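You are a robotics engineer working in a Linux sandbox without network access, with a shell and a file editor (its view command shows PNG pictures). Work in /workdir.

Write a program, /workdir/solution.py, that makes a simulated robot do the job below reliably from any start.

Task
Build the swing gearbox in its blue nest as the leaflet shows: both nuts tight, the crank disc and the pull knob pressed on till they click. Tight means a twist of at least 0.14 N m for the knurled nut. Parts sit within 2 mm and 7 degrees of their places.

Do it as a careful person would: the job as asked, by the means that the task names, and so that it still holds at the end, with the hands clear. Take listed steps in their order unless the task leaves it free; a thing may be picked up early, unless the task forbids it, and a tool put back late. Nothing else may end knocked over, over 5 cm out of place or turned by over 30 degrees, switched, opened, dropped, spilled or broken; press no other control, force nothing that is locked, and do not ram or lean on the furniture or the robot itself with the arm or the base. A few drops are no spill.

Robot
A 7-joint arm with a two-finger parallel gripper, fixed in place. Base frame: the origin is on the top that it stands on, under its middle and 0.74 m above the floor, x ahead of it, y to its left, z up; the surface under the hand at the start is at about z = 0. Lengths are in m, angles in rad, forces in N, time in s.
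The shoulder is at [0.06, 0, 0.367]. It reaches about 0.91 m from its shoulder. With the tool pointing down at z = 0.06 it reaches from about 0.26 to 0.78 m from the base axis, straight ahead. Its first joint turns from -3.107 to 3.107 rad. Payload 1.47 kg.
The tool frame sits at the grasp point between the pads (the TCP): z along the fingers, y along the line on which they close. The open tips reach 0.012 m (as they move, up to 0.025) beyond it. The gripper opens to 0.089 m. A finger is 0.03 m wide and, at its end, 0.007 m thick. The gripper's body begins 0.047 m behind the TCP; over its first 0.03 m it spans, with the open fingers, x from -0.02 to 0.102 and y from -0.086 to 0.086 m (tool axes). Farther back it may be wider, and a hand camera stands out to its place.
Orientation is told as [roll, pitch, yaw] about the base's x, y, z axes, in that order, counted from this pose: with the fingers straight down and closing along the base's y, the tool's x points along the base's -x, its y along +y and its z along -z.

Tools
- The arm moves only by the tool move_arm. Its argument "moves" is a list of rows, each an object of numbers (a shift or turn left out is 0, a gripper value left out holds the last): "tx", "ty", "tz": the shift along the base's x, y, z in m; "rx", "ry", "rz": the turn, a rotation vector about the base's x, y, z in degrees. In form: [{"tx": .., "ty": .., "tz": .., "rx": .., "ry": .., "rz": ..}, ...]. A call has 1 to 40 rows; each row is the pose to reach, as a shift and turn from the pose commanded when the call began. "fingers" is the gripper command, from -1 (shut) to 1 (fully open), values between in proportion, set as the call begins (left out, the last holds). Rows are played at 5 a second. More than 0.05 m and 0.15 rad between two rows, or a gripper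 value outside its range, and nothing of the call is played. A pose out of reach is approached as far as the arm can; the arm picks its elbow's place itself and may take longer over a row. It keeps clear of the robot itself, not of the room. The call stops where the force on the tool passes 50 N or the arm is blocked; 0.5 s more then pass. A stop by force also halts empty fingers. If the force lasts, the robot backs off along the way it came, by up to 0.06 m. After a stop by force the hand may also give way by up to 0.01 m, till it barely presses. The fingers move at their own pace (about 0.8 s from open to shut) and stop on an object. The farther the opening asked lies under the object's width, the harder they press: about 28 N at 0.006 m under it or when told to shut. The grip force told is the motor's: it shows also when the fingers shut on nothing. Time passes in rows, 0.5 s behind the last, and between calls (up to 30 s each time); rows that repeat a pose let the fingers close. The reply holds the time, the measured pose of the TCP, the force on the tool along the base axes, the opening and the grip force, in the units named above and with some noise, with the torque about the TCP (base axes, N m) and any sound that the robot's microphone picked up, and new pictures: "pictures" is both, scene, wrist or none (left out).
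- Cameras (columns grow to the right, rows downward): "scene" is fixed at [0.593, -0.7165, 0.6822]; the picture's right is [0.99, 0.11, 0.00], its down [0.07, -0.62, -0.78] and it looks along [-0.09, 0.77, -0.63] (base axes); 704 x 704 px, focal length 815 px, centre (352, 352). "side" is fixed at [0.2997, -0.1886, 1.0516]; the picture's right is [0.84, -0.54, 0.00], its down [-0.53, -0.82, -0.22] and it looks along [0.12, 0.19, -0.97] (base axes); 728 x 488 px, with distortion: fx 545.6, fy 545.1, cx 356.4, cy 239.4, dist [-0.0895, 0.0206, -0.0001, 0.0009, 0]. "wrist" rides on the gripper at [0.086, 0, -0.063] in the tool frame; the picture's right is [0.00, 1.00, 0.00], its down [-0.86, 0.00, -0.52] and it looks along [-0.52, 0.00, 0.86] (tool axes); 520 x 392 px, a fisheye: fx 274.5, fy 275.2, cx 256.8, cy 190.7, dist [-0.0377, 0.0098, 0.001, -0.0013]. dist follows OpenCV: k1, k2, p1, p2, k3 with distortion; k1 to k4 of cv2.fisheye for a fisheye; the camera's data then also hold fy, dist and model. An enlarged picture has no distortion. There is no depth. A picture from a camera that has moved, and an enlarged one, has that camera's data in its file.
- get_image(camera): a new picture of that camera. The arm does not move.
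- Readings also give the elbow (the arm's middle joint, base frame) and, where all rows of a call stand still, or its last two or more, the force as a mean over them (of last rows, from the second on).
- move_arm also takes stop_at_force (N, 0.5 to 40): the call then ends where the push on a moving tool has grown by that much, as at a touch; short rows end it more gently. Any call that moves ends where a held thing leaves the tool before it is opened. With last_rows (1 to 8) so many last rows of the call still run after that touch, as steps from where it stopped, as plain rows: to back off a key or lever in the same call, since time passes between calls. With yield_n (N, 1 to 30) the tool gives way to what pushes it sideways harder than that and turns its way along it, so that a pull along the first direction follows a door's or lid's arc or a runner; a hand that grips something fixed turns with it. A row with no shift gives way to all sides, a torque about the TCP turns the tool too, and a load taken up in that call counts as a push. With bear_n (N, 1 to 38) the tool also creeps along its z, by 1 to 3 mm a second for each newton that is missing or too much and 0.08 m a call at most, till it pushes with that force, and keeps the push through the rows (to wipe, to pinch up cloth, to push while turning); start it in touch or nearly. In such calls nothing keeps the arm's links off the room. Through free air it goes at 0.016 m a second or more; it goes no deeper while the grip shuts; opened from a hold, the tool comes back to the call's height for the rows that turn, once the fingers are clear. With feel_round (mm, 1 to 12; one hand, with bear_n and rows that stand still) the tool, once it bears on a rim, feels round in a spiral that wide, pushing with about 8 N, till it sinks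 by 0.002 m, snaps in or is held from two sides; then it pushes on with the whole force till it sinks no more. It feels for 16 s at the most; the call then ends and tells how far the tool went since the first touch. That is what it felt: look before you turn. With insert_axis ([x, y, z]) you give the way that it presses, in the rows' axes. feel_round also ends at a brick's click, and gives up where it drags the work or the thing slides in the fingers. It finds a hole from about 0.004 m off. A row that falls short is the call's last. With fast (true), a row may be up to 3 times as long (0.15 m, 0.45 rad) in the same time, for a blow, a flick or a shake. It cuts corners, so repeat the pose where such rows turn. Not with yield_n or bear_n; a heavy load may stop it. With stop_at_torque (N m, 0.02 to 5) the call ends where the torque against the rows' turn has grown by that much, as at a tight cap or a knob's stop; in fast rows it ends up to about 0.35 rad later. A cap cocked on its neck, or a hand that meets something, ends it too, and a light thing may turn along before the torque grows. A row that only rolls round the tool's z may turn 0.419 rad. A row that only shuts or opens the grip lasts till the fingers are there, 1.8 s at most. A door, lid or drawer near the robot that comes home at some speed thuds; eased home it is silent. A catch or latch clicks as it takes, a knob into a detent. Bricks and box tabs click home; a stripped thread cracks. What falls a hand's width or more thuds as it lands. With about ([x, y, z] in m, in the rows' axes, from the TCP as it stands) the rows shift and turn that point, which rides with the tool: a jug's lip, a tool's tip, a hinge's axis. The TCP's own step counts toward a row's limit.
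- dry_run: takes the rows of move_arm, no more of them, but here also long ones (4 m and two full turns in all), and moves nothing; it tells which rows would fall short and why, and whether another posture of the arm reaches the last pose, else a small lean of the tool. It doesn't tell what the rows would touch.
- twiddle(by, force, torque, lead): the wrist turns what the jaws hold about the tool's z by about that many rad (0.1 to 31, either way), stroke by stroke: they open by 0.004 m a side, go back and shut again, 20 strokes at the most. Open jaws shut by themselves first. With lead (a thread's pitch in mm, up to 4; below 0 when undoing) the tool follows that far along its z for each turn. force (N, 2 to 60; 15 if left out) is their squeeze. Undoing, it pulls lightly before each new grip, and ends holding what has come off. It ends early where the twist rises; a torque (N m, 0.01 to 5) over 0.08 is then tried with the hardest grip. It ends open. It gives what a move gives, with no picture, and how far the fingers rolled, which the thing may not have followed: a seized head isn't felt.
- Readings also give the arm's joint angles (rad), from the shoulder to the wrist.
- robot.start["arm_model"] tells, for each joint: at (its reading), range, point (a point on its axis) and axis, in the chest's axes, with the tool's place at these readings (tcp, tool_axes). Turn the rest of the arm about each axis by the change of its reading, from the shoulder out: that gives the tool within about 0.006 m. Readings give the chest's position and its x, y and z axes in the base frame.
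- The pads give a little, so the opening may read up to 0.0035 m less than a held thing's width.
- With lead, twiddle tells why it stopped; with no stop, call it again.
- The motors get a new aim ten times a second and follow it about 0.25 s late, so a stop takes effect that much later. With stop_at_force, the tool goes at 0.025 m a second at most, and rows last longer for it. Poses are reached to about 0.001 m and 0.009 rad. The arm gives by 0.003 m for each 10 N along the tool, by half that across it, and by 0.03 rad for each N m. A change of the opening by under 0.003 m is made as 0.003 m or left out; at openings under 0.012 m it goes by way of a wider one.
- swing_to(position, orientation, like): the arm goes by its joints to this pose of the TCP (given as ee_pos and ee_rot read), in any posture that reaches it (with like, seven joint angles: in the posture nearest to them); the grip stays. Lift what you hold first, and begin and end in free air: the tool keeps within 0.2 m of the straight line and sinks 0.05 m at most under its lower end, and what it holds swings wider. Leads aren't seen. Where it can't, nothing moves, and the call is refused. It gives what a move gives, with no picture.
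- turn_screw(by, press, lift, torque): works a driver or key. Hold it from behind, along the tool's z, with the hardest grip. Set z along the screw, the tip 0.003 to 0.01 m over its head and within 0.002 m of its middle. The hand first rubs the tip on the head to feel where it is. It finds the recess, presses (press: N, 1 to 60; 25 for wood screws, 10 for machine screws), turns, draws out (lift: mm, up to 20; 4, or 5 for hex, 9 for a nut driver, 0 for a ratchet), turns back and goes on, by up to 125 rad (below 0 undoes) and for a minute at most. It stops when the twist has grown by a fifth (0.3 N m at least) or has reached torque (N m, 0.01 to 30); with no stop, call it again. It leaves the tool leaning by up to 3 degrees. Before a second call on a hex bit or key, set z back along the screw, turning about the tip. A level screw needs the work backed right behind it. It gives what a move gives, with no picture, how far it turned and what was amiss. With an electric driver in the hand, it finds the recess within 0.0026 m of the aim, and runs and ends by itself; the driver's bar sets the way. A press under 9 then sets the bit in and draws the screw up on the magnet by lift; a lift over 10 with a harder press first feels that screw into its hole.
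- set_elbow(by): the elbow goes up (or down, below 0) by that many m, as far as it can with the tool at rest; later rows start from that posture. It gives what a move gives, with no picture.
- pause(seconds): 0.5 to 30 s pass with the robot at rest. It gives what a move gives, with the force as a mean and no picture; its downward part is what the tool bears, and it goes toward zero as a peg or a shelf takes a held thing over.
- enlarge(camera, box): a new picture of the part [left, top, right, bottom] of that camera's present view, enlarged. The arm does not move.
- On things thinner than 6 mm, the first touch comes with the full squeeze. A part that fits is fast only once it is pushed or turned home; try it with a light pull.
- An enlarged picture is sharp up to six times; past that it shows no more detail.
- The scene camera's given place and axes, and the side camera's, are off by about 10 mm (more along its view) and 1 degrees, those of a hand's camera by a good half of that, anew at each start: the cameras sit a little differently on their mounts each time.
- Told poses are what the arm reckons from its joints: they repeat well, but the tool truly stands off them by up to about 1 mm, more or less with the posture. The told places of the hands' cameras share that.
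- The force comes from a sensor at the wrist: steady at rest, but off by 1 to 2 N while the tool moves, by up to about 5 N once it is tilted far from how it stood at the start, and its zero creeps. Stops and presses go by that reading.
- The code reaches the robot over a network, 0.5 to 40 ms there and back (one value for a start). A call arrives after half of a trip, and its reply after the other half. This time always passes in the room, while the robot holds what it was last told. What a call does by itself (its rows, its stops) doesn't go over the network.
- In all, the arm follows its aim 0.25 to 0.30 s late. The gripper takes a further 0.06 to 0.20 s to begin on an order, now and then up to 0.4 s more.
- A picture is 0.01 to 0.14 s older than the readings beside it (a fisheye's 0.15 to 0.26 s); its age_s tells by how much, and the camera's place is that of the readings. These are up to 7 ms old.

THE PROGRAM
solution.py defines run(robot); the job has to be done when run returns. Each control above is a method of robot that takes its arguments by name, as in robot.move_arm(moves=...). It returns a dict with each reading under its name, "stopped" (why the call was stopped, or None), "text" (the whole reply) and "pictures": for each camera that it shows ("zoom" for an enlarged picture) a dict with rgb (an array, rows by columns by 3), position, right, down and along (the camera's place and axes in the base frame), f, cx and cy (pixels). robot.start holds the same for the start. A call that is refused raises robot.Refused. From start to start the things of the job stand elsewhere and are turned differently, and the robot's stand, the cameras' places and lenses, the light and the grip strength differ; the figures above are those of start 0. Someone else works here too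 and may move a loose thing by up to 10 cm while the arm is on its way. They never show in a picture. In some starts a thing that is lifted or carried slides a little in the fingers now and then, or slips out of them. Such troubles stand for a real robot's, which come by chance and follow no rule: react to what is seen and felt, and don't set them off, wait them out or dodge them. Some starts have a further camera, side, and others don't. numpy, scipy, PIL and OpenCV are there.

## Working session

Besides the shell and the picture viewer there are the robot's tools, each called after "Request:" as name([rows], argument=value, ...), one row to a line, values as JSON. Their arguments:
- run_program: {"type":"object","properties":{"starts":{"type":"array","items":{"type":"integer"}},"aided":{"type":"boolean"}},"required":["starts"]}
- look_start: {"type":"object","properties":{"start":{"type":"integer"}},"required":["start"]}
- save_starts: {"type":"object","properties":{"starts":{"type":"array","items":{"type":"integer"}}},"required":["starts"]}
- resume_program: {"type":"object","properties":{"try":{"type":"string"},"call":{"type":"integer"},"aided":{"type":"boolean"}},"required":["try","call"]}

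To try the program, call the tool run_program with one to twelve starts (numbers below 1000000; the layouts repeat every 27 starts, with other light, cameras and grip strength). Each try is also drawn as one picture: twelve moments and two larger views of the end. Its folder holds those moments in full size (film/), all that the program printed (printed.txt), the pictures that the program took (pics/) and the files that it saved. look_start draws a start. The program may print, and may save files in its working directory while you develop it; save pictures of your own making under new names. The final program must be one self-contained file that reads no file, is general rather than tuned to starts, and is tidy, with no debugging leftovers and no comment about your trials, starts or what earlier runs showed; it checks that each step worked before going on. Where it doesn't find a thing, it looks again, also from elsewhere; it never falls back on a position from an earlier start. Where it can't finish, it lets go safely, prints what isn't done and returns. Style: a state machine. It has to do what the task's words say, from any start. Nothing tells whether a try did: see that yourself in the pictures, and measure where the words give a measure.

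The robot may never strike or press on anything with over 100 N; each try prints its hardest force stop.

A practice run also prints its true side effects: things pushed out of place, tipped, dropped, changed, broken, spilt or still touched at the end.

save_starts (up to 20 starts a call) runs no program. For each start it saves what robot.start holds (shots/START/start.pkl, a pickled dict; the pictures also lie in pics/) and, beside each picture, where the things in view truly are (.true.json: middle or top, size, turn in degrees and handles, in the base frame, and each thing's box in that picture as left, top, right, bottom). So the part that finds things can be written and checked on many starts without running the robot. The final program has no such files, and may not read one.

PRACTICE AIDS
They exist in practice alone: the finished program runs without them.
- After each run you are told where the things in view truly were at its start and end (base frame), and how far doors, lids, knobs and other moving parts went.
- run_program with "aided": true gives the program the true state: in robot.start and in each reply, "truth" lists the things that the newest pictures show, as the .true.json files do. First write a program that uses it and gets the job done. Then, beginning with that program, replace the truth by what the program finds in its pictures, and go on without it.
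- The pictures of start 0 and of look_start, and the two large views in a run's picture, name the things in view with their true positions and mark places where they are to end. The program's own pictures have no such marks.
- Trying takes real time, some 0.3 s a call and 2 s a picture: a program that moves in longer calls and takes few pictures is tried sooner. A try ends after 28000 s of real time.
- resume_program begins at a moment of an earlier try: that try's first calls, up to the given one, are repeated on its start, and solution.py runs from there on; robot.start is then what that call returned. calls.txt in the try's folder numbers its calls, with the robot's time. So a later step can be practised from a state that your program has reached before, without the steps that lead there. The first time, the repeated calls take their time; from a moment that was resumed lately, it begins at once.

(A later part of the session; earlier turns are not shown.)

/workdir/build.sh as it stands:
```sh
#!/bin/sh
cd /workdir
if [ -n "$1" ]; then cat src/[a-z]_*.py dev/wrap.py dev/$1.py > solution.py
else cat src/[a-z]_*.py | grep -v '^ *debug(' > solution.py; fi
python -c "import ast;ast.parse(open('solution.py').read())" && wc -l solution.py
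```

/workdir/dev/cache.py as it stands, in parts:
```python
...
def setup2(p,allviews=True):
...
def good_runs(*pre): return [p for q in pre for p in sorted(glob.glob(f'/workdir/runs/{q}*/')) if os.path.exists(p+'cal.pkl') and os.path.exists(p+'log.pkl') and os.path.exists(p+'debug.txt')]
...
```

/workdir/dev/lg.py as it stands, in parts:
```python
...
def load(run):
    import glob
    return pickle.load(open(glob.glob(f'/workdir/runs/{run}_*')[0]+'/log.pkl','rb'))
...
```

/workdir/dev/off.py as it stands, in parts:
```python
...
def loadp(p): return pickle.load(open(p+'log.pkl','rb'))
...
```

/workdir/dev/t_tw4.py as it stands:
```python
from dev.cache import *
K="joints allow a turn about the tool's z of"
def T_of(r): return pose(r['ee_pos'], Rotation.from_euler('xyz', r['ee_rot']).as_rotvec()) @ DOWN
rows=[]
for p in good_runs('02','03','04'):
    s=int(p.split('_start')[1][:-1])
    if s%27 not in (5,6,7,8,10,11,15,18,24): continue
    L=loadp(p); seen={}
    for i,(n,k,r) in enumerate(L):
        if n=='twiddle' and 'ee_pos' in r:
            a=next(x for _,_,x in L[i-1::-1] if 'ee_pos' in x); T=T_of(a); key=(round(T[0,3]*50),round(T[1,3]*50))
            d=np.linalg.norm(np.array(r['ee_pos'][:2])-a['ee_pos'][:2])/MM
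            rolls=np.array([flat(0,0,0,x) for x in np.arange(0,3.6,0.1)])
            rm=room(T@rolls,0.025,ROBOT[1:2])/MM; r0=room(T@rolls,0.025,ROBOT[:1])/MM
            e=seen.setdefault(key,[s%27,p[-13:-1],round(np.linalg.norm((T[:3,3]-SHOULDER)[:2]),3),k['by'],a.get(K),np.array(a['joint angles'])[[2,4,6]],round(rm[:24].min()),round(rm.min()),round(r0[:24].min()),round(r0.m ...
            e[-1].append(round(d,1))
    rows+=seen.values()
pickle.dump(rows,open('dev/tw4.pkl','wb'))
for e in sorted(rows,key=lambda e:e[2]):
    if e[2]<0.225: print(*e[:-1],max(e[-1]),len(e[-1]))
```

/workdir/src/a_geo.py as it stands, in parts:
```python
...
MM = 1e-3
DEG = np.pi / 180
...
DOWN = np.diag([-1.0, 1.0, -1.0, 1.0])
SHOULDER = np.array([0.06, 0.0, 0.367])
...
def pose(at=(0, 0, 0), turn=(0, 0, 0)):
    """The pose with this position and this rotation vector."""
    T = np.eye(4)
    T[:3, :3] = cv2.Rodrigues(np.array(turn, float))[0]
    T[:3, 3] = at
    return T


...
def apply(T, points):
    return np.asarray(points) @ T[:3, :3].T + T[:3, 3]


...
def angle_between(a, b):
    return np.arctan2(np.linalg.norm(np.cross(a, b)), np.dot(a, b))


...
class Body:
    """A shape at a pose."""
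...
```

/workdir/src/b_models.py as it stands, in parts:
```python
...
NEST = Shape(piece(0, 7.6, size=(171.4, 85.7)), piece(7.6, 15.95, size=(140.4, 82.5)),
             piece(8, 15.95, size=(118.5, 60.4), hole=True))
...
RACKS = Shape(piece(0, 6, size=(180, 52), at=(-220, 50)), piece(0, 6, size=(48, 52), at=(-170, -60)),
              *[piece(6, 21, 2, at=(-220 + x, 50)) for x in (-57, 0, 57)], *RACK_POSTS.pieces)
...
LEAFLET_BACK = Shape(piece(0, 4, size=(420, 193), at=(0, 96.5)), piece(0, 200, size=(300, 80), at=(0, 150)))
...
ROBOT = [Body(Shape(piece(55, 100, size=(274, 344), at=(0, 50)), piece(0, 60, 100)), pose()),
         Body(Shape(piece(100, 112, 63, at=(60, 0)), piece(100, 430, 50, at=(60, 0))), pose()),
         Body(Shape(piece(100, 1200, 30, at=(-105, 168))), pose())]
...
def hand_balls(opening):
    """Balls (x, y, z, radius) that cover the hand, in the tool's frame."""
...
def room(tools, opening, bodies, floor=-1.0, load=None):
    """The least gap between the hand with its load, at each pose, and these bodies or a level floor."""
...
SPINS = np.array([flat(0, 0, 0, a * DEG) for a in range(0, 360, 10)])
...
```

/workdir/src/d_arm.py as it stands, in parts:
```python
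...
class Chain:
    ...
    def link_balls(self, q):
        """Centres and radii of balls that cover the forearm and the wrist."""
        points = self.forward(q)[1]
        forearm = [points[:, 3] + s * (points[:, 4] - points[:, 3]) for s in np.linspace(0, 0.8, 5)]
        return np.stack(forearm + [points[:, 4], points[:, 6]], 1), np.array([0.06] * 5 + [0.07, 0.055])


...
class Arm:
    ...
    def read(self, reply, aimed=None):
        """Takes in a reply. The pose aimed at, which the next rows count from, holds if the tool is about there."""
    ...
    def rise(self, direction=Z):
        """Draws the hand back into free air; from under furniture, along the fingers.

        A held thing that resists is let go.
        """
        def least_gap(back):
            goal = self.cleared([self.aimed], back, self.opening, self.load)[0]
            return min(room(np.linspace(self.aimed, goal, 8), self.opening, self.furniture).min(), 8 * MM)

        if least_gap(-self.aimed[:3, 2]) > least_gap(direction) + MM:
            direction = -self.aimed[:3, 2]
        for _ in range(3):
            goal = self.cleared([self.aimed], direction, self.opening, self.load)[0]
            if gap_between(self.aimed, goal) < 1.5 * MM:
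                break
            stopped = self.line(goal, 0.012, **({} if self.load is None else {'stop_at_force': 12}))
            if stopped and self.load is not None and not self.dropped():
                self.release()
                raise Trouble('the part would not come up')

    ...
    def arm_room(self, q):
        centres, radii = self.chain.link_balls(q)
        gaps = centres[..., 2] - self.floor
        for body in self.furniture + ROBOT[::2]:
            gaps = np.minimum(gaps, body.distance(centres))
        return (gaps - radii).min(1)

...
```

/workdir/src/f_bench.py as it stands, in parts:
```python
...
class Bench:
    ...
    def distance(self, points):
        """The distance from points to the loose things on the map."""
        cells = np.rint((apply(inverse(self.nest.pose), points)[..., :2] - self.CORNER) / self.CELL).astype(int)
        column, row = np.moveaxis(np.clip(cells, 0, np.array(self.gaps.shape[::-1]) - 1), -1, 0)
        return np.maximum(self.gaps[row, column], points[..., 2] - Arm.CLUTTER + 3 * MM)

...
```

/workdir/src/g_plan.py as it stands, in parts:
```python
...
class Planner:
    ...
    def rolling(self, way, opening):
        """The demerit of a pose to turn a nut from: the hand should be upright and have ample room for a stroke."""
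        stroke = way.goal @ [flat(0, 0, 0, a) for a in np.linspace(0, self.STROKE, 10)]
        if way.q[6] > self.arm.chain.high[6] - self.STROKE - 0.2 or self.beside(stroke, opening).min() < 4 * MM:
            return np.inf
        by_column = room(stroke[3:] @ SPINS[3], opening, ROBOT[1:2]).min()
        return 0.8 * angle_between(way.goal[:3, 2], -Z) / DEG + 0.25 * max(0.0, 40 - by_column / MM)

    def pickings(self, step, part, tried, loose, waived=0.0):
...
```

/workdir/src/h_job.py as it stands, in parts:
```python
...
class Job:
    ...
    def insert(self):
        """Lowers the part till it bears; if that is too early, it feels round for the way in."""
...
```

```bash
cd /workdir && grep -n -m1 -B16 -A8 "TROUBLE" runs/047_start440/debug.txt | cut -c1-230; echo; grep -m3 -B5 "TROUBLE" runs/047_start470/debug.txt | cut -c1-260; grep -m5 "^grip" runs/047_start470/debug.txt; sed -i "s/good_runs('02','03','04')/good_runs('047')/" dev/t_tw4.py; ./py -m dev.t_tw4
```

```text
30-  #24 move_1 {'fingers': -0.236} t37.6 w57 c13 p[0.2093, -0.3146, 0.0261] r[-0.   -0.   -2.66] F[-0.2, 0.2, 0.1] o0.042 g20.4 {'mean force': [-0.13, 0.03, 0.09]}  
31-  #25 move_4 {'stop_at_force': 12} t39.9 w59 c13 p[0.2101, -0.3149, 0.0706] r[-0.   -0.   -2.66] F[0.2, -0.1, -0.4] o0.042 g20.0   
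32-STATE carry
33-  #26 swing  t41.6 w62 c13 p[0.2543, -0.303, 0.077] r[-0.02  0.11  2.58] F[0.2, 0.0, -0.4] o0.042 g20.1    dq 0.01
34-  #27 swing  t43.1 w65 c13 p[0.2732, -0.2809, 0.0802] r[-0.15  0.1   1.52] F[0.1, -0.1, -0.5] o0.042 g19.9    dq 0.00
35-  #28 swing  t44.7 w67 c13 p[0.2667, -0.2401, 0.08] r[-0.2  -0.03  0.47] F[0.0, 0.0, -0.4] o0.042 g20.3    dq 0.02
36-  #29 swing  t46.2 w70 c13 p[0.2426, -0.1783, 0.0801] r[-0.14 -0.11 -0.58] F[0.4, 0.1, -0.1] o0.042 g19.9    dq 0.05
37-  #30 swing  t47.8 w72 c13 p[0.2087, -0.0942, 0.0825] r[-0.09 -0.12 -1.63] F[0.3, -0.1, -0.1] o0.042 g19.7    dq 0.12
38-STATE aim
39-  #32 enlarge
40-held [(np.float64(0.73), array([0.5, 0. , 1.9]), array([-0. , -0. , -0.5])), (np.float64(0.8), array([0.4, 0. , 2.5]), array([ 0.1, -0.4,  1.4]))]
41-  #33 enlarge
42-sight 0.78 [-0.32 -0.86 -0.38  0.14  0.07 -0.09 -0.27  0.16 -0.02]
43-  #34 move_1  t49.9 w77 c14 p[0.2091, -0.0946, 0.0831] r[-0.07 -0.13 -1.64] F[0.3, 0.1, -0.4] o0.042 g20.2   
44-STATE insert
45-  #35 move_5 {'stop_at_force': 3.5} t50.4 w78 c14 p[0.2085, -0.0942, 0.0809] r[-0.07 -0.14 -1.64] F[0.1, 0.1, 0.0] o0.0339 g0.0  stopped in row 1: the held thing left the tool; the commanded pose is now the measured one 
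46:TROUBLE the steel worm slipped out of the fingers
47-STATE recover
48-  #36 move_1 {'fingers': 0.124} t51.6 w79 c14 p[0.2086, -0.0942, 0.0809] r[-0.07 -0.14 -1.64] F[0.2, 0.2, -0.1] o0.0499 g0.1 {'mean force': [0.21, 0.11, -0.1]}  
49-  #37 move_3  t52.7 w80 c14 p[0.208, -0.0941, 0.1165] r[-0.07 -0.14 -1.64] F[0.1, -0.1, -0.1] o0.0499 g0.1   
50-STATE check
51-  #39 enlarge
52-sight 0.75 [-0.27 -1.01 -0.51  0.17  0.04 -0.06 -0.07 -0.05  0.03]
53-check 0.78 0.73 [ 0.1 -0.   0.1] 0.6 False
54-misturn 0.0

  #27 enlarge
identify steel worm [[0.59, 0.73], [0.62, 0.7], [0.63, 0.67]] 4 0.59 0.73 [ 0.149 -0.178  0.001] 0
STATE grasp
  #28 move_1  t34.2 w45 c7 p[0.1177, -0.1893, 0.0739] r[ 0.    0.52 -2.78] F[0.6, -0.6, 0.1] o0.0175 g0.0   
  #29 move_11 {'stop_at_force': 3.5} t36.7 w47 c7 p[0.1365, -0.1829, 0.04] r[ 0.    0.52 -2.78] F[0.4, -0.5, -0.2] o0.0175 g0.1   
TROUBLE the fingers did not get down round the steel worm
--
  #47 enlarge
identify steel worm [[0.68, 0.8], [0.78, 0.79], [0.77, 0.8]] 4 0.68 0.8 [ 0.149 -0.179  0.001] 0
STATE grasp
  #48 move_1  t61.8 w79 c12 p[0.1306, -0.1858, 0.0734] r[-0.    0.34 -2.79] F[0.2, -0.4, -0.3] o0.0175 g0.2   
  #49 move_10 {'stop_at_force': 3.5} t63.1 w80 c12 p[0.1346, -0.1839, 0.0619] r[ 0.    0.35 -2.78] F[0.5, -0.6, -0.3] o0.0175 g0.1   
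TROUBLE the fingers did not get down round the steel worm
--
  #65 enlarge
identify steel worm [[0.72, 0.77], [0.75, 0.74], [0.74, 0.7]] 4 0.72 0.77 [ 0.15  -0.178  0.001] 0
STATE grasp
  #66 move_1  t83.0 w105 c16 p[0.1184, -0.1896, 0.0739] r[-0.    0.53 -2.78] F[0.5, -0.7, -0.1] o0.0175 g0.0   
  #67 move_11 {'stop_at_force': 3.5} t85.5 w107 c16 p[0.1367, -0.1828, 0.0396] r[-0.    0.53 -2.78] F[0.6, -0.7, -0.3] o0.0175 g0.0   
TROUBLE the fingers did not get down round the steel worm
grip 0.008400000000000001 60 5.48 17.44 [-2.635  0.745  0.87   2.501  2.856 -0.455  1.232]
grip 0.008400000000000001 70 5.4 20.08 [-2.43   0.545  0.882  2.607  2.856 -0.317  1.465]
grip 0.008400000000000001 60 5.48 24.47 [-2.633  0.746  0.869  2.5    2.856 -0.456  1.232]
grip 0.008400000000000001 60 4.48 28.4 [-0.329  0.549 -0.027  2.455  2.577 -0.623 -0.173]
grip 0.0119 0 0.57 1.72 [-0.235  0.465  0.244  2.317  2.855 -0.385  0.369]
8 047_start440 0.18 2.3 [3.142, -2.443] [0.28 2.83 0.22] 22 22 9 9 1.6 17
8 047_start467 0.182 2.3 [3.142, -2.269] [0.33 2.81 0.22] 22 22 10 10 2.6 17
6 047_start438 0.186 2.3 [0.349, -2.269] [-0.2  -2.89 -1.02] 22 22 22 22 1.6 17
6 047_start465 0.186 2.3 [0.175, -2.094] [-0.05 -2.7  -1.35] 17 17 16 16 1.5 17
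10 047_start469 0.206 2.3 [5.061, -2.443] [-0.34 -2.79 -0.81] 41 41 16 16 1.5 17
11 047_start470 0.207 2.3 [4.189, -2.793] [ 0.32  2.68 -0.79] 41 41 17 17 0.8 17
```

```bash
cd /workdir && cat > /tmp/e.py <<'E'
import sys; sys.path.insert(0,'dev'); from sub import sub
sub('g_plan.py',[("""        by_column = room(stroke[3:] @ SPINS[3], opening, ROBOT[1:2]).min()
        return 0.8 * angle_between(way.goal[:3, 2], -Z) / DEG + 0.25 * max(0.0, 40 - by_column / MM)
""","""        by_column = room([*stroke, stroke[-1] @ SPINS[3]], opening, ROBOT[1:2])
        return 0.8 * angle_between(way.goal[:3, 2], -Z) / DEG + 0.1 * np.maximum(40 - by_column / MM, 0).sum()
""")])
E
python /tmp/e.py; ./py -m dev.t_roll | head -10; cat > dev/t_470.py <<'E'
from dev.cache import *
p=R('047_start470'); j,V=setup2(p)
for i in (28,29,49):
    r=j.L[i][2]; j.arm.read(r); print(r['joint angles'],[round(room([j.arm.tool],0.0175,[b])[0]*1000) for b in ROBOT], j.arm.arm_room(j.arm.q[None]), [l for l in r['text'].split('\n') if 'short' in l or 'reach' in l or 'note' in l])
    c,rad=j.arm.chain.link_balls(j.arm.q[None]); print((ROBOT[1].distance(c)-rad)*1000)
print(j.L[29][2].keys())
E
./py -m dev.t_470; grep -c "did not get down" runs/0[234]*_start{119,362,389,416,443,402,375,429}/printed.txt 2>/dev/null
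```

```text
042_start440 244
   1.2 0 [-1.28  0.17  0.62  2.77  2.73 -0.25 -2.81] [58. 59. 69. 57. 57. 59. 27. 21.] 8.0
   3.9 3 [-1.12  0.22  0.41  2.7   2.85 -0.3  -2.81] [63. 69. 67. 60. 63. 50. 27. 31.] 12.0
   5.6 3 [-1.15  0.23  0.43  2.7   2.86 -0.29  0.5 ] [25. 47. 63. 60. 66. 70. 62. 70.] 9.0
   4.3 3 [-0.62  0.2  -0.33  2.71 -2.86 -0.3   0.08] [38. 67. 60. 63. 75. 63. 65. 71.] 11.0
042_start438 386
   0.5 0 [ 0.36  0.19 -0.37  2.73 -2.86 -0.25  0.18] [42. 68. 64. 67. 74. 64. 69. 72.] 27.0
   1.5 0 [ 0.38  0.18 -0.39  2.73 -2.86 -0.25  0.36] [55. 65. 64. 72. 69. 64. 74. 67.] 34.0
   1.2 0 [ 0.41  0.18 -0.42  2.73 -2.86 -0.26  0.01] [34. 67. 64. 65. 77. 66. 66. 78.] 27.0
   3.5 3 [ 0.55  0.16 -0.53  2.77 -2.86 -0.2   0.22] [38. 64. 60. 64. 67. 58. 63. 68.] 21.0
[-2.628, 0.738, 0.859, 2.501, 2.871, -0.454, 1.213] [24, 80, 326] [0.08] []
[[159.31 136.19 135.14 152.81 175.83 192.48 111.14]]
[-2.499, 0.822, 0.782, 2.499, 2.772, -0.339, 1.332] [13, 79, 327] [0.06] ["out of reach, approached as far as the arm can: row 10 (row 10: the arm would meet the robot's body; short by 0.007 m and 0.0 rad)"]
[[161.64 140.6  141.4  154.11 171.54 182.86 103.12]]
[-2.372, 0.569, 0.822, 2.606, 2.841, -0.276, 1.473] [12, 77, 328] [0.07] ["out of reach, approached as far as the arm can: row 4 (row 4: the arm would meet the robot's body; short by 0.006 m and 0.0 rad)"]
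[[157.37 124.31 113.27 127.66 150.87 166.57  98.08]]
dict_keys(['stopped', 'text', 'clock', 'ee_pos', 'ee_rot', 'wrist_force', 'ft_torque', 'opening', 'gripper_force', 'joint angles', 'elbow', 'out of reach, approached as far as the arm can', "joints allow a turn about the tool's z of", 'chest position', 'chest axes', 'truth', 'pictures'])
runs/023_start119/printed.txt:1
runs/027_start362/printed.txt:0
runs/028_start362/printed.txt:0
runs/030_start362/printed.txt:0
runs/030_start389/printed.txt:1
runs/040_start443/printed.txt:0
runs/045_start443/printed.txt:0
runs/046_start443/printed.txt:0
runs/030_start402/printed.txt:0
runs/039_start429/printed.txt:0
```

```bash
cd /workdir && cat > dev/t_body.py <<'E'
from dev.cache import *
def T_of(r): return pose(r['ee_pos'], Rotation.from_euler('xyz', r['ee_rot']).as_rotvec()) @ DOWN
ok={}; bad=[]
for p in good_runs('02','03','04'):
    s=int(p.split('_start')[1][:-1])
    if s%27 not in (1,5,6,7,8,10,11,15,18,24): continue
    for i,(n,k,r) in enumerate(loadp(p)):
        if 'ee_pos' not in r or n=='pause': continue
        B=hand_balls(r['opening']); T=T_of(r); d=(ROBOT[0].distance(apply(T,B[:,:3]))-B[:,3])/MM
        if d.min()>30: continue
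        if "robot's body" in r['text']: 
            o=np.argsort(d)[:2]; bad.append((p[-13:-1],i,[(int(b),np.round(B[b]/MM).astype(int).tolist(),round(d[b])) for b in o],np.round(apply(T,B[o[0],:3])/MM)))
        else:
            for b in np.flatnonzero(d<20): ok.setdefault(int(b),[]).append((round(d[b],1),s%27))
for b in bad: print(*b)
B=hand_balls(0.02)
for b in sorted(ok): print(b,np.round(B[b]/MM),len(ok[b]),[(float(a),l) for a,l in sorted(ok[b])[:2]])
E
./py -m dev.t_body
```

```text
023_start113 96 [(31, [12, 21, 14, 4], -9), (30, [12, -21, 14, 4], -9)] [ 23. 215.  61.]
023_start113 97 [(31, [12, 21, 14, 4], -9), (30, [12, -21, 14, 4], -9)] [ 23. 215.  60.]
023_start113 98 [(31, [12, 21, 14, 4], -9), (30, [12, -21, 14, 4], -9)] [ 23. 215.  60.]
023_start119 27 [(56, [6, -44, -49, 14], 11), (54, [-6, -44, -49, 14], 15)] [ 104. -147.   86.]
023_start119 28 [(56, [6, -44, -49, 14], 11), (54, [-6, -44, -49, 14], 15)] [ 104. -147.   89.]
023_start119 29 [(56, [6, -44, -49, 14], 12), (54, [-6, -44, -49, 14], 15)] [ 104. -148.   90.]
023_start119 30 [(56, [6, -44, -49, 14], 12), (54, [-6, -44, -49, 14], 15)] [ 104. -148.   90.]
030_start389 28 [(56, [6, -44, -49, 14], 12), (54, [-6, -44, -49, 14], 16)] [ 100. -148.   88.]
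047_start438 188 [(66, [87, 0, -66, 23], 27), (67, [60, 0, -95, 14], 74)] [157.  11. 145.]
047_start438 191 [(66, [87, 0, -66, 23], 27), (67, [60, 0, -95, 14], 74)] [157.  11. 145.]
047_start439 283 [(33, [-11, 18, 3, 6], 2), (41, [-11, 18, -9, 6], 3)] [ -10. -127.   48.]
047_start439 284 [(33, [-11, 18, 3, 6], 2), (41, [-11, 18, -9, 6], 3)] [ -10. -127.   48.]
047_start439 285 [(33, [-11, 18, 3, 6], 2), (41, [-11, 18, -9, 6], 3)] [ -10. -127.   48.]
047_start439 286 [(33, [-11, 18, 3, 6], 2), (41, [-11, 18, -9, 6], 3)] [ -10. -127.   48.]
047_start439 287 [(33, [-11, 18, 3, 6], 2), (41, [-11, 18, -9, 6], 3)] [ -10. -127.   48.]
047_start439 288 [(33, [-11, 18, 3, 6], 2), (41, [-11, 18, -9, 6], 3)] [ -10. -127.   48.]
047_start439 290 [(33, [-11, 18, 3, 6], 2), (41, [-11, 18, -9, 6], 3)] [ -10. -127.   48.]
047_start439 291 [(33, [-11, 18, 3, 6], 2), (41, [-11, 18, -9, 6], 3)] [ -10. -127.   48.]
047_start439 292 [(33, [-11, 18, 3, 6], 2), (41, [-11, 18, -9, 6], 3)] [ -10. -127.   48.]
047_start470 29 [(56, [6, -44, -49, 14], 13), (54, [-6, -44, -49, 14], 16)] [ 103. -149.   85.]
047_start470 49 [(56, [6, -44, -49, 14], 12), (54, [-6, -44, -49, 14], 15)] [ 109. -146.  110.]
047_start470 67 [(56, [6, -44, -49, 14], 13), (54, [-6, -44, -49, 14], 17)] [ 103. -149.   85.]
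0 [-14. -10.  25.   0.] 13 [(13.0, 7), (13.8, 24)]
1 [-14. -17.  25.   0.] 16 [(10.4, 24), (12.9, 7)]
2 [-14.  10.  25.   0.] 12 [(11.8, 7), (13.5, 7)]
3 [-14.  17.  25.   0.] 21 [(11.4, 7), (13.6, 7)]
4 [ 14. -10.  25.   0.] 14 [(-0.3, 24), (-0.2, 24)]
5 [ 14. -17.  25.   0.] 12 [(-4.3, 24), (-4.1, 24)]
6 [14. 10. 25.  0.] 5 [(13.3, 18), (14.1, 5)]
7 [14. 17. 25.  0.] 10 [(14.2, 5), (14.2, 5)]
8 [-12. -14.  22.   4.] 15 [(11.5, 24), (13.1, 7)]
9 [-12.  14.  22.   4.] 14 [(11.7, 7), (13.7, 7)]
10 [ -8. -14.  22.   4.] 13 [(10.3, 24), (10.8, 24)]
11 [-8. 14. 22.  4.] 8 [(15.4, 7), (17.4, 7)]
12 [ -4. -14.  22.   4.] 8 [(7.6, 24), (8.1, 24)]
13 [-4. 14. 22.  4.] 4 [(17.5, 18), (19.1, 7)]
14 [  0. -14.  22.   4.] 10 [(5.1, 24), (5.5, 24)]
15 [ 0. 14. 22.  4.] 4 [(16.7, 18), (18.7, 8)]
16 [  4. -14.  22.   4.] 10 [(2.6, 24), (3.0, 24)]
17 [ 4. 14. 22.  4.] 4 [(16.0, 18), (17.3, 8)]
18 [  8. -14.  22.   4.] 13 [(0.1, 24), (0.4, 24)]
19 [ 8. 14. 22.  4.] 6 [(15.3, 18), (16.1, 8)]
20 [ 12. -14.  22.   4.] 14 [(-2.4, 24), (-2.2, 24)]
21 [12. 14. 22.  4.] 8 [(14.5, 18), (14.6, 5)]
22 [-12. -14.  15.   4.] 11 [(15.1, 7), (15.6, 24)]
23 [-12.  14.  15.   4.] 7 [(13.7, 7), (15.7, 7)]
24 [ -6. -14.  15.   4.] 3 [(12.2, 24), (12.8, 24)]
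25 [-6. 14. 15.  4.] 1 [(19.7, 7)]
26 [  0. -14.  15.   4.] 3 [(8.5, 24), (9.0, 24)]
27 [ 0. 14. 15.  4.] 1 [(19.7, 8)]
28 [  6. -14.  15.   4.] 4 [(4.7, 24), (5.2, 24)]
29 [ 6. 14. 15.  4.] 1 [(17.2, 8)]
30 [ 12. -14.  15.   4.] 6 [(0.7, 24), (1.0, 24)]
31 [12. 14. 15.  4.] 3 [(16.3, 8), (17.6, 5)]
32 [-11. -16.   3.   6.] 56 [(17.7, 24), (18.1, 1)]
33 [-11.  16.   3.   6.] 4 [(16.9, 7), (18.0, 7)]
34 [ -4. -16.   3.   6.] 2 [(13.3, 24), (14.1, 24)]
36 [  4. -16.   3.   6.] 4 [(8.3, 24), (9.0, 24)]
37 [ 4. 16.  3.  6.] 3 [(16.8, 5), (17.5, 5)]
38 [ 11. -16.   3.   6.] 10 [(4.0, 24), (4.5, 24)]
39 [11. 16.  3.  6.] 5 [(11.8, 5), (12.7, 5)]
40 [-11. -16.  -9.   6.] 24 [(11.4, 7), (11.5, 7)]
41 [-11.  16.  -9.   6.] 2 [(9.8, 7), (10.1, 7)]
42 [  0. -16.  -9.   6.] 4 [(15.4, 5), (15.8, 5)]
43 [ 0. 16. -9.  6.] 3 [(16.1, 5), (16.3, 5)]
44 [ 11. -16.  -9.   6.] 10 [(4.5, 5), (5.1, 5)]
45 [11. 16. -9.  6.] 4 [(5.2, 5), (5.5, 5)]
46 [-10. -17. -21.   7.] 49 [(10.7, 7), (11.1, 7)]
47 [-10.  17. -21.   7.] 2 [(8.3, 7), (8.5, 7)]
48 [ 10. -17. -21.   7.] 10 [(7.2, 5), (7.4, 5)]
49 [ 10.  17. -21.   7.] 4 [(8.0, 5), (8.5, 5)]
50 [ -7. -25. -33.  13.] 81 [(8.7, 8), (8.8, 8)]
51 [ -7.  25. -33.  13.] 36 [(9.1, 7), (9.1, 7)]
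52 [  7. -25. -33.  13.] 48 [(9.9, 5), (10.2, 5)]
53 [  7.  25. -33.  13.] 5 [(6.2, 8), (11.1, 5)]
54 [ -6. -45. -49.  14.] 68 [(3.4, 8), (3.4, 8)]
55 [ -6.  45. -49.  14.] 72 [(4.0, 8), (4.9, 8)]
56 [  6. -45. -49.  14.] 146 [(4.1, 8), (4.3, 8)]
57 [  6.  45. -49.  14.] 25 [(3.4, 8), (4.4, 8)]
60 [  0.  28. -69.  23.] 10 [(16.8, 8), (17.8, 8)]
66 [ 87.   0. -66.  23.] 97 [(10.7, 11), (10.9, 11)]
68 [-47.   0. -93.  26.] 17 [(9.0, 7), (9.1, 7)]
69 [ -47.    0. -122.   26.] 3 [(15.1, 5), (15.2, 5)]
```

```bash
cd /workdir && awk '/#278 /,/#297 /' runs/047_start439/debug.txt | cut -c1-170
```

```text
(no output)
```

```bash
cd /workdir && grep -B14 -A22 "#283 " runs/047_start439/debug.txt | cut -c1-190
```

```text
STATE find
  #273 swing  t657.9 w1441 c42 p[-0.0321, -0.2008, 0.2096] r[0.18 0.18 0.17] F[-0.5, -0.1, 0.1] o0.034 g0.0    dq 0.14
  #274 swing  t659.8 w1443 c42 p[0.0335, -0.2027, 0.1208] r[ 0.24  0.09 -0.69] F[-0.2, -0.6, 0.8] o0.034 g0.0    dq 0.01
  #276 enlarge
identify crank disc [[0.76, 0.98], [0.25, 0.6], [0.25, 0.54]] 40 0.76 0.98 [ 0.008 -0.142  0.009] 0
STATE approach
  #277 swing  t668.5 w1456 c47 p[0.008, -0.1579, 0.0733] r[-0.   -0.38  1.59] F[-0.1, -0.3, 0.6] o0.034 g0.1    dq 0.05
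grip 0.025 22 1.78 8.17 [-2.091  0.543  0.434  2.485  2.668 -0.602 -2.806]
  #279 enlarge
identify crank disc [[0.82, 0.95], [0.28, 0.3], [0.25, 0.29]] 40 0.82 0.95 [ 0.007 -0.142  0.009] 0
STATE grasp
  #280 move_1  t674.6 w1466 c51 p[0.0075, -0.1574, 0.0733] r[-0.   -0.38  1.51] F[-0.2, -0.7, 0.5] o0.034 g0.0   
  #281 move_10 {'stop_at_force': 3.5} t677.2 w1469 c51 p[0.0068, -0.1399, 0.0299] r[-0.   -0.38  1.51] F[0.0, -0.6, 0.9] o0.034 g0.0   
  #282 move_1 {'fingers': -0.618} t678.4 w1470 c51 p[0.0068, -0.1399, 0.03] r[-0.   -0.38  1.51] F[-0.4, -0.6, 1.1] o0.0248 g22.0 {'mean force': [-0.13, -0.58, 1.17]}  
  #283 move_4 {'stop_at_force': 12} t679.6 w1472 c51 p[0.0073, -0.1393, 0.0472] r[-0.   -0.38  1.51] F[-0.2, -0.9, 0.6] o0.0248 g22.0   
  #284 move_3 {'stop_at_force': 12} t680.4 w1474 c51 p[0.0073, -0.1393, 0.0471] r[-0.   -0.38  1.51] F[0.1, -0.6, 0.4] o0.0248 g22.3   
  #285 move_3 {'stop_at_force': 12} t681.1 w1475 c51 p[0.0073, -0.1393, 0.0471] r[-0.   -0.38  1.51] F[-0.1, -0.7, 0.6] o0.0248 g21.8   
STATE carry
  #286 move_3 {'stop_at_force': 12} t681.9 w1476 c51 p[0.0073, -0.1393, 0.0471] r[-0.   -0.38  1.51] F[-0.2, -0.6, 0.5] o0.0248 g21.7   
  #287 move_3 {'stop_at_force': 12} t682.7 w1477 c51 p[0.0073, -0.1393, 0.0471] r[-0.   -0.38  1.51] F[-0.3, -0.3, 0.4] o0.0248 g22.3   
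  #288 move_3 {'stop_at_force': 12} t683.5 w1479 c51 p[0.0073, -0.1393, 0.0471] r[-0.   -0.38  1.51] F[-0.1, -0.7, 0.5] o0.0248 g22.5   
  REFUSED swing_to it found no way there; nothing moved
  #290 move_3 {'stop_at_force': 12} t684.3 w1480 c51 p[0.0073, -0.1393, 0.0471] r[-0.   -0.38  1.51] F[-0.3, -0.5, 0.6] o0.0248 g22.0   
  #291 move_3 {'stop_at_force': 12} t685.1 w1482 c51 p[0.0073, -0.1393, 0.0471] r[-0.   -0.38  1.51] F[-0.3, -0.4, 0.3] o0.0248 g21.9   
  #292 move_3 {'stop_at_force': 12} t685.8 w1483 c51 p[0.0073, -0.1393, 0.0471] r[-0.   -0.38  1.51] F[-0.4, -0.6, 0.3] o0.0248 g22.0   
  #293 swing  t687.2 w1485 c51 p[0.0278, -0.2544, 0.0922] r[0.06 0.09 1.96] F[-0.7, 0.4, 0.4] o0.0248 g22.3    dq 0.07
  #294 swing  t688.5 w1487 c51 p[0.0349, -0.3142, 0.0997] r[0.12 0.23 2.14] F[-0.8, 0.8, 0.8] o0.0248 g22.6    dq 0.07
  #295 swing  t689.8 w1490 c51 p[0.0925, -0.3395, 0.1109] r[0.06 0.3  2.32] F[-0.7, 0.6, 0.8] o0.0248 g22.1    dq 0.06
  #296 swing  t691.2 w1492 c51 p[0.1554, -0.3137, 0.1152] r[-0.07  0.24  2.49] F[-0.6, 0.3, 1.0] o0.0248 g22.4    dq 0.11
  #297 swing  t692.5 w1494 c51 p[0.1832, -0.2531, 0.1124] r[-0.16  0.06  2.64] F[-0.5, -0.6, 0.9] o0.0248 g22.2    dq 0.02
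  #298 swing  t693.8 w1496 c51 p[0.1981, -0.2369, 0.1024] r[-0.12 -0.16  2.86] F[-0.3, 0.2, 0.5] o0.0248 g22.3    dq 0.06
  #299 swing  t695.0 w1498 c51 p[0.1971, -0.2444, 0.0978] r[-0.   -0.39  3.04] F[-0.5, 0.2, 0.1] o0.0248 g22.3    dq 0.01
STATE aim
  #301 enlarge
held [(np.float64(0.74), array([-0.3,  0.1,  0.6]), array([-0.,  0.,  0.])), (np.float64(0.74), array([-0.4,  0.1,  0.7]), array([-0., -0.,  0.]))]
  #302 enlarge
sight 0.7 [-0.16  0.1  -0.07 -0.01 -0.17  0.01 -0.64  0.87  0.12]
```

```bash
cd /workdir && cat > /tmp/e.py <<'E'
import sys; sys.path.insert(0,'dev'); from sub import sub
sub('d_arm.py',[("""from under furniture, along the fingers.""","""from under an overhang, along the fingers."""),
("self.opening, self.furniture).min(), 8 * MM)","self.opening, self.furniture + ROBOT).min(), 8 * MM)")])
E
python /tmp/e.py; cat > dev/t_moved.py <<'E'
from dev.cache import *
out=[]; N=0
for p in good_runs('02','03','04'):
    if p.split('/')[-2][:3] in ('045','046'): continue
    N+=1; trim,nest,plate,leaf=pickle.load(open(p+'cal.pkl','rb')); first={}; touched=[]; done=set()
    for i,(n,k,r) in enumerate(loadp(p)):
        if r.get('gripper_force',0)>8: touched.append(np.array(r['ee_pos'][:2]))
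        for t in (r.get('truth') or []) if r.get('pictures') else []:
            if t['name'] not in KN or 'nut' in t['name'] or t['name'] in done: continue
            c=np.array(t['centre']); f=first.setdefault(t['name'],c)
            if np.linalg.norm(c-f)>0.012:
                done.add(t['name'])
                if all(np.linalg.norm(x-f[:2])>0.04 for x in touched):
                    g=c*[1,1,0]
                    out.append((p[-13:-1],t['name'],round(np.linalg.norm(c-f)*1000),'ped',round(ROBOT[0].distance(g+0.07*Z)*1000),'nest',round(Body(NEST,nest).distance(g+.003*Z)*1000),'racks',round(Body(RACKS,nest).distance(g+.003*Z)*1000),'leaf',round(Body(LEAFLET_BACK,leaf).distance(g+.002*Z)*1000),'R',round(np.linalg.norm(g[:2]-SHOULDER[:2])*1000)))
print(N,len(out))
for o in sorted(out,key=lambda o:min(o[4],o[6],o[10]))[:14]: print(*o)
print(sorted(o[2] for o in out))
E
./py -m dev.t_moved
```

```text
101 17
023_start113 idler gear 82 ped 4 nest 242 racks 98 leaf 250 R 227
047_start439 crank disc 74 ped 20 nest 158 racks 146 leaf 378 R 152
031_start406 crank gear 65 ped 35 nest 323 racks 121 leaf 303 R 282
030_start387 idler gear 87 ped 312 nest 36 racks 127 leaf 107 R 453
023_start132 worm gear 60 ped 197 nest 65 racks 63 leaf 41 R 345
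s/022_start2 steel worm 67 ped 317 nest 48 racks 133 leaf 270 R 454
031_start418 idler gear 54 ped 567 nest 58 racks 196 leaf 83 R 644
023_start116 crank gear 61 ped 196 nest 84 racks 105 leaf 64 R 296
/022_start23 crank gear 86 ped 315 nest 66 racks 51 leaf 65 R 402
027_start366 crank gear 60 ped 137 nest 271 racks 68 leaf 282 R 368
025_start319 crank gear 68 ped 145 nest 352 racks 126 leaf 179 R 390
027_start369 steel worm 76 ped 243 nest 148 racks 358 leaf 292 R 374
026_start330 gearbox cover 67 ped 256 nest 159 racks 384 leaf 259 R 378
025_start315 steel worm 99 ped 243 nest 167 racks 369 leaf 314 R 378
[54, 60, 60, 61, 63, 65, 67, 67, 68, 74, 74, 76, 82, 86, 87, 99, 115]
```

```bash
cd /workdir && ./build.sh && awk 'length>120' solution.py; cp solution.py dev/good_048.py.txt; python -m pyflakes solution.py 2>/dev/null | head
```

```text
2015 solution.py
```

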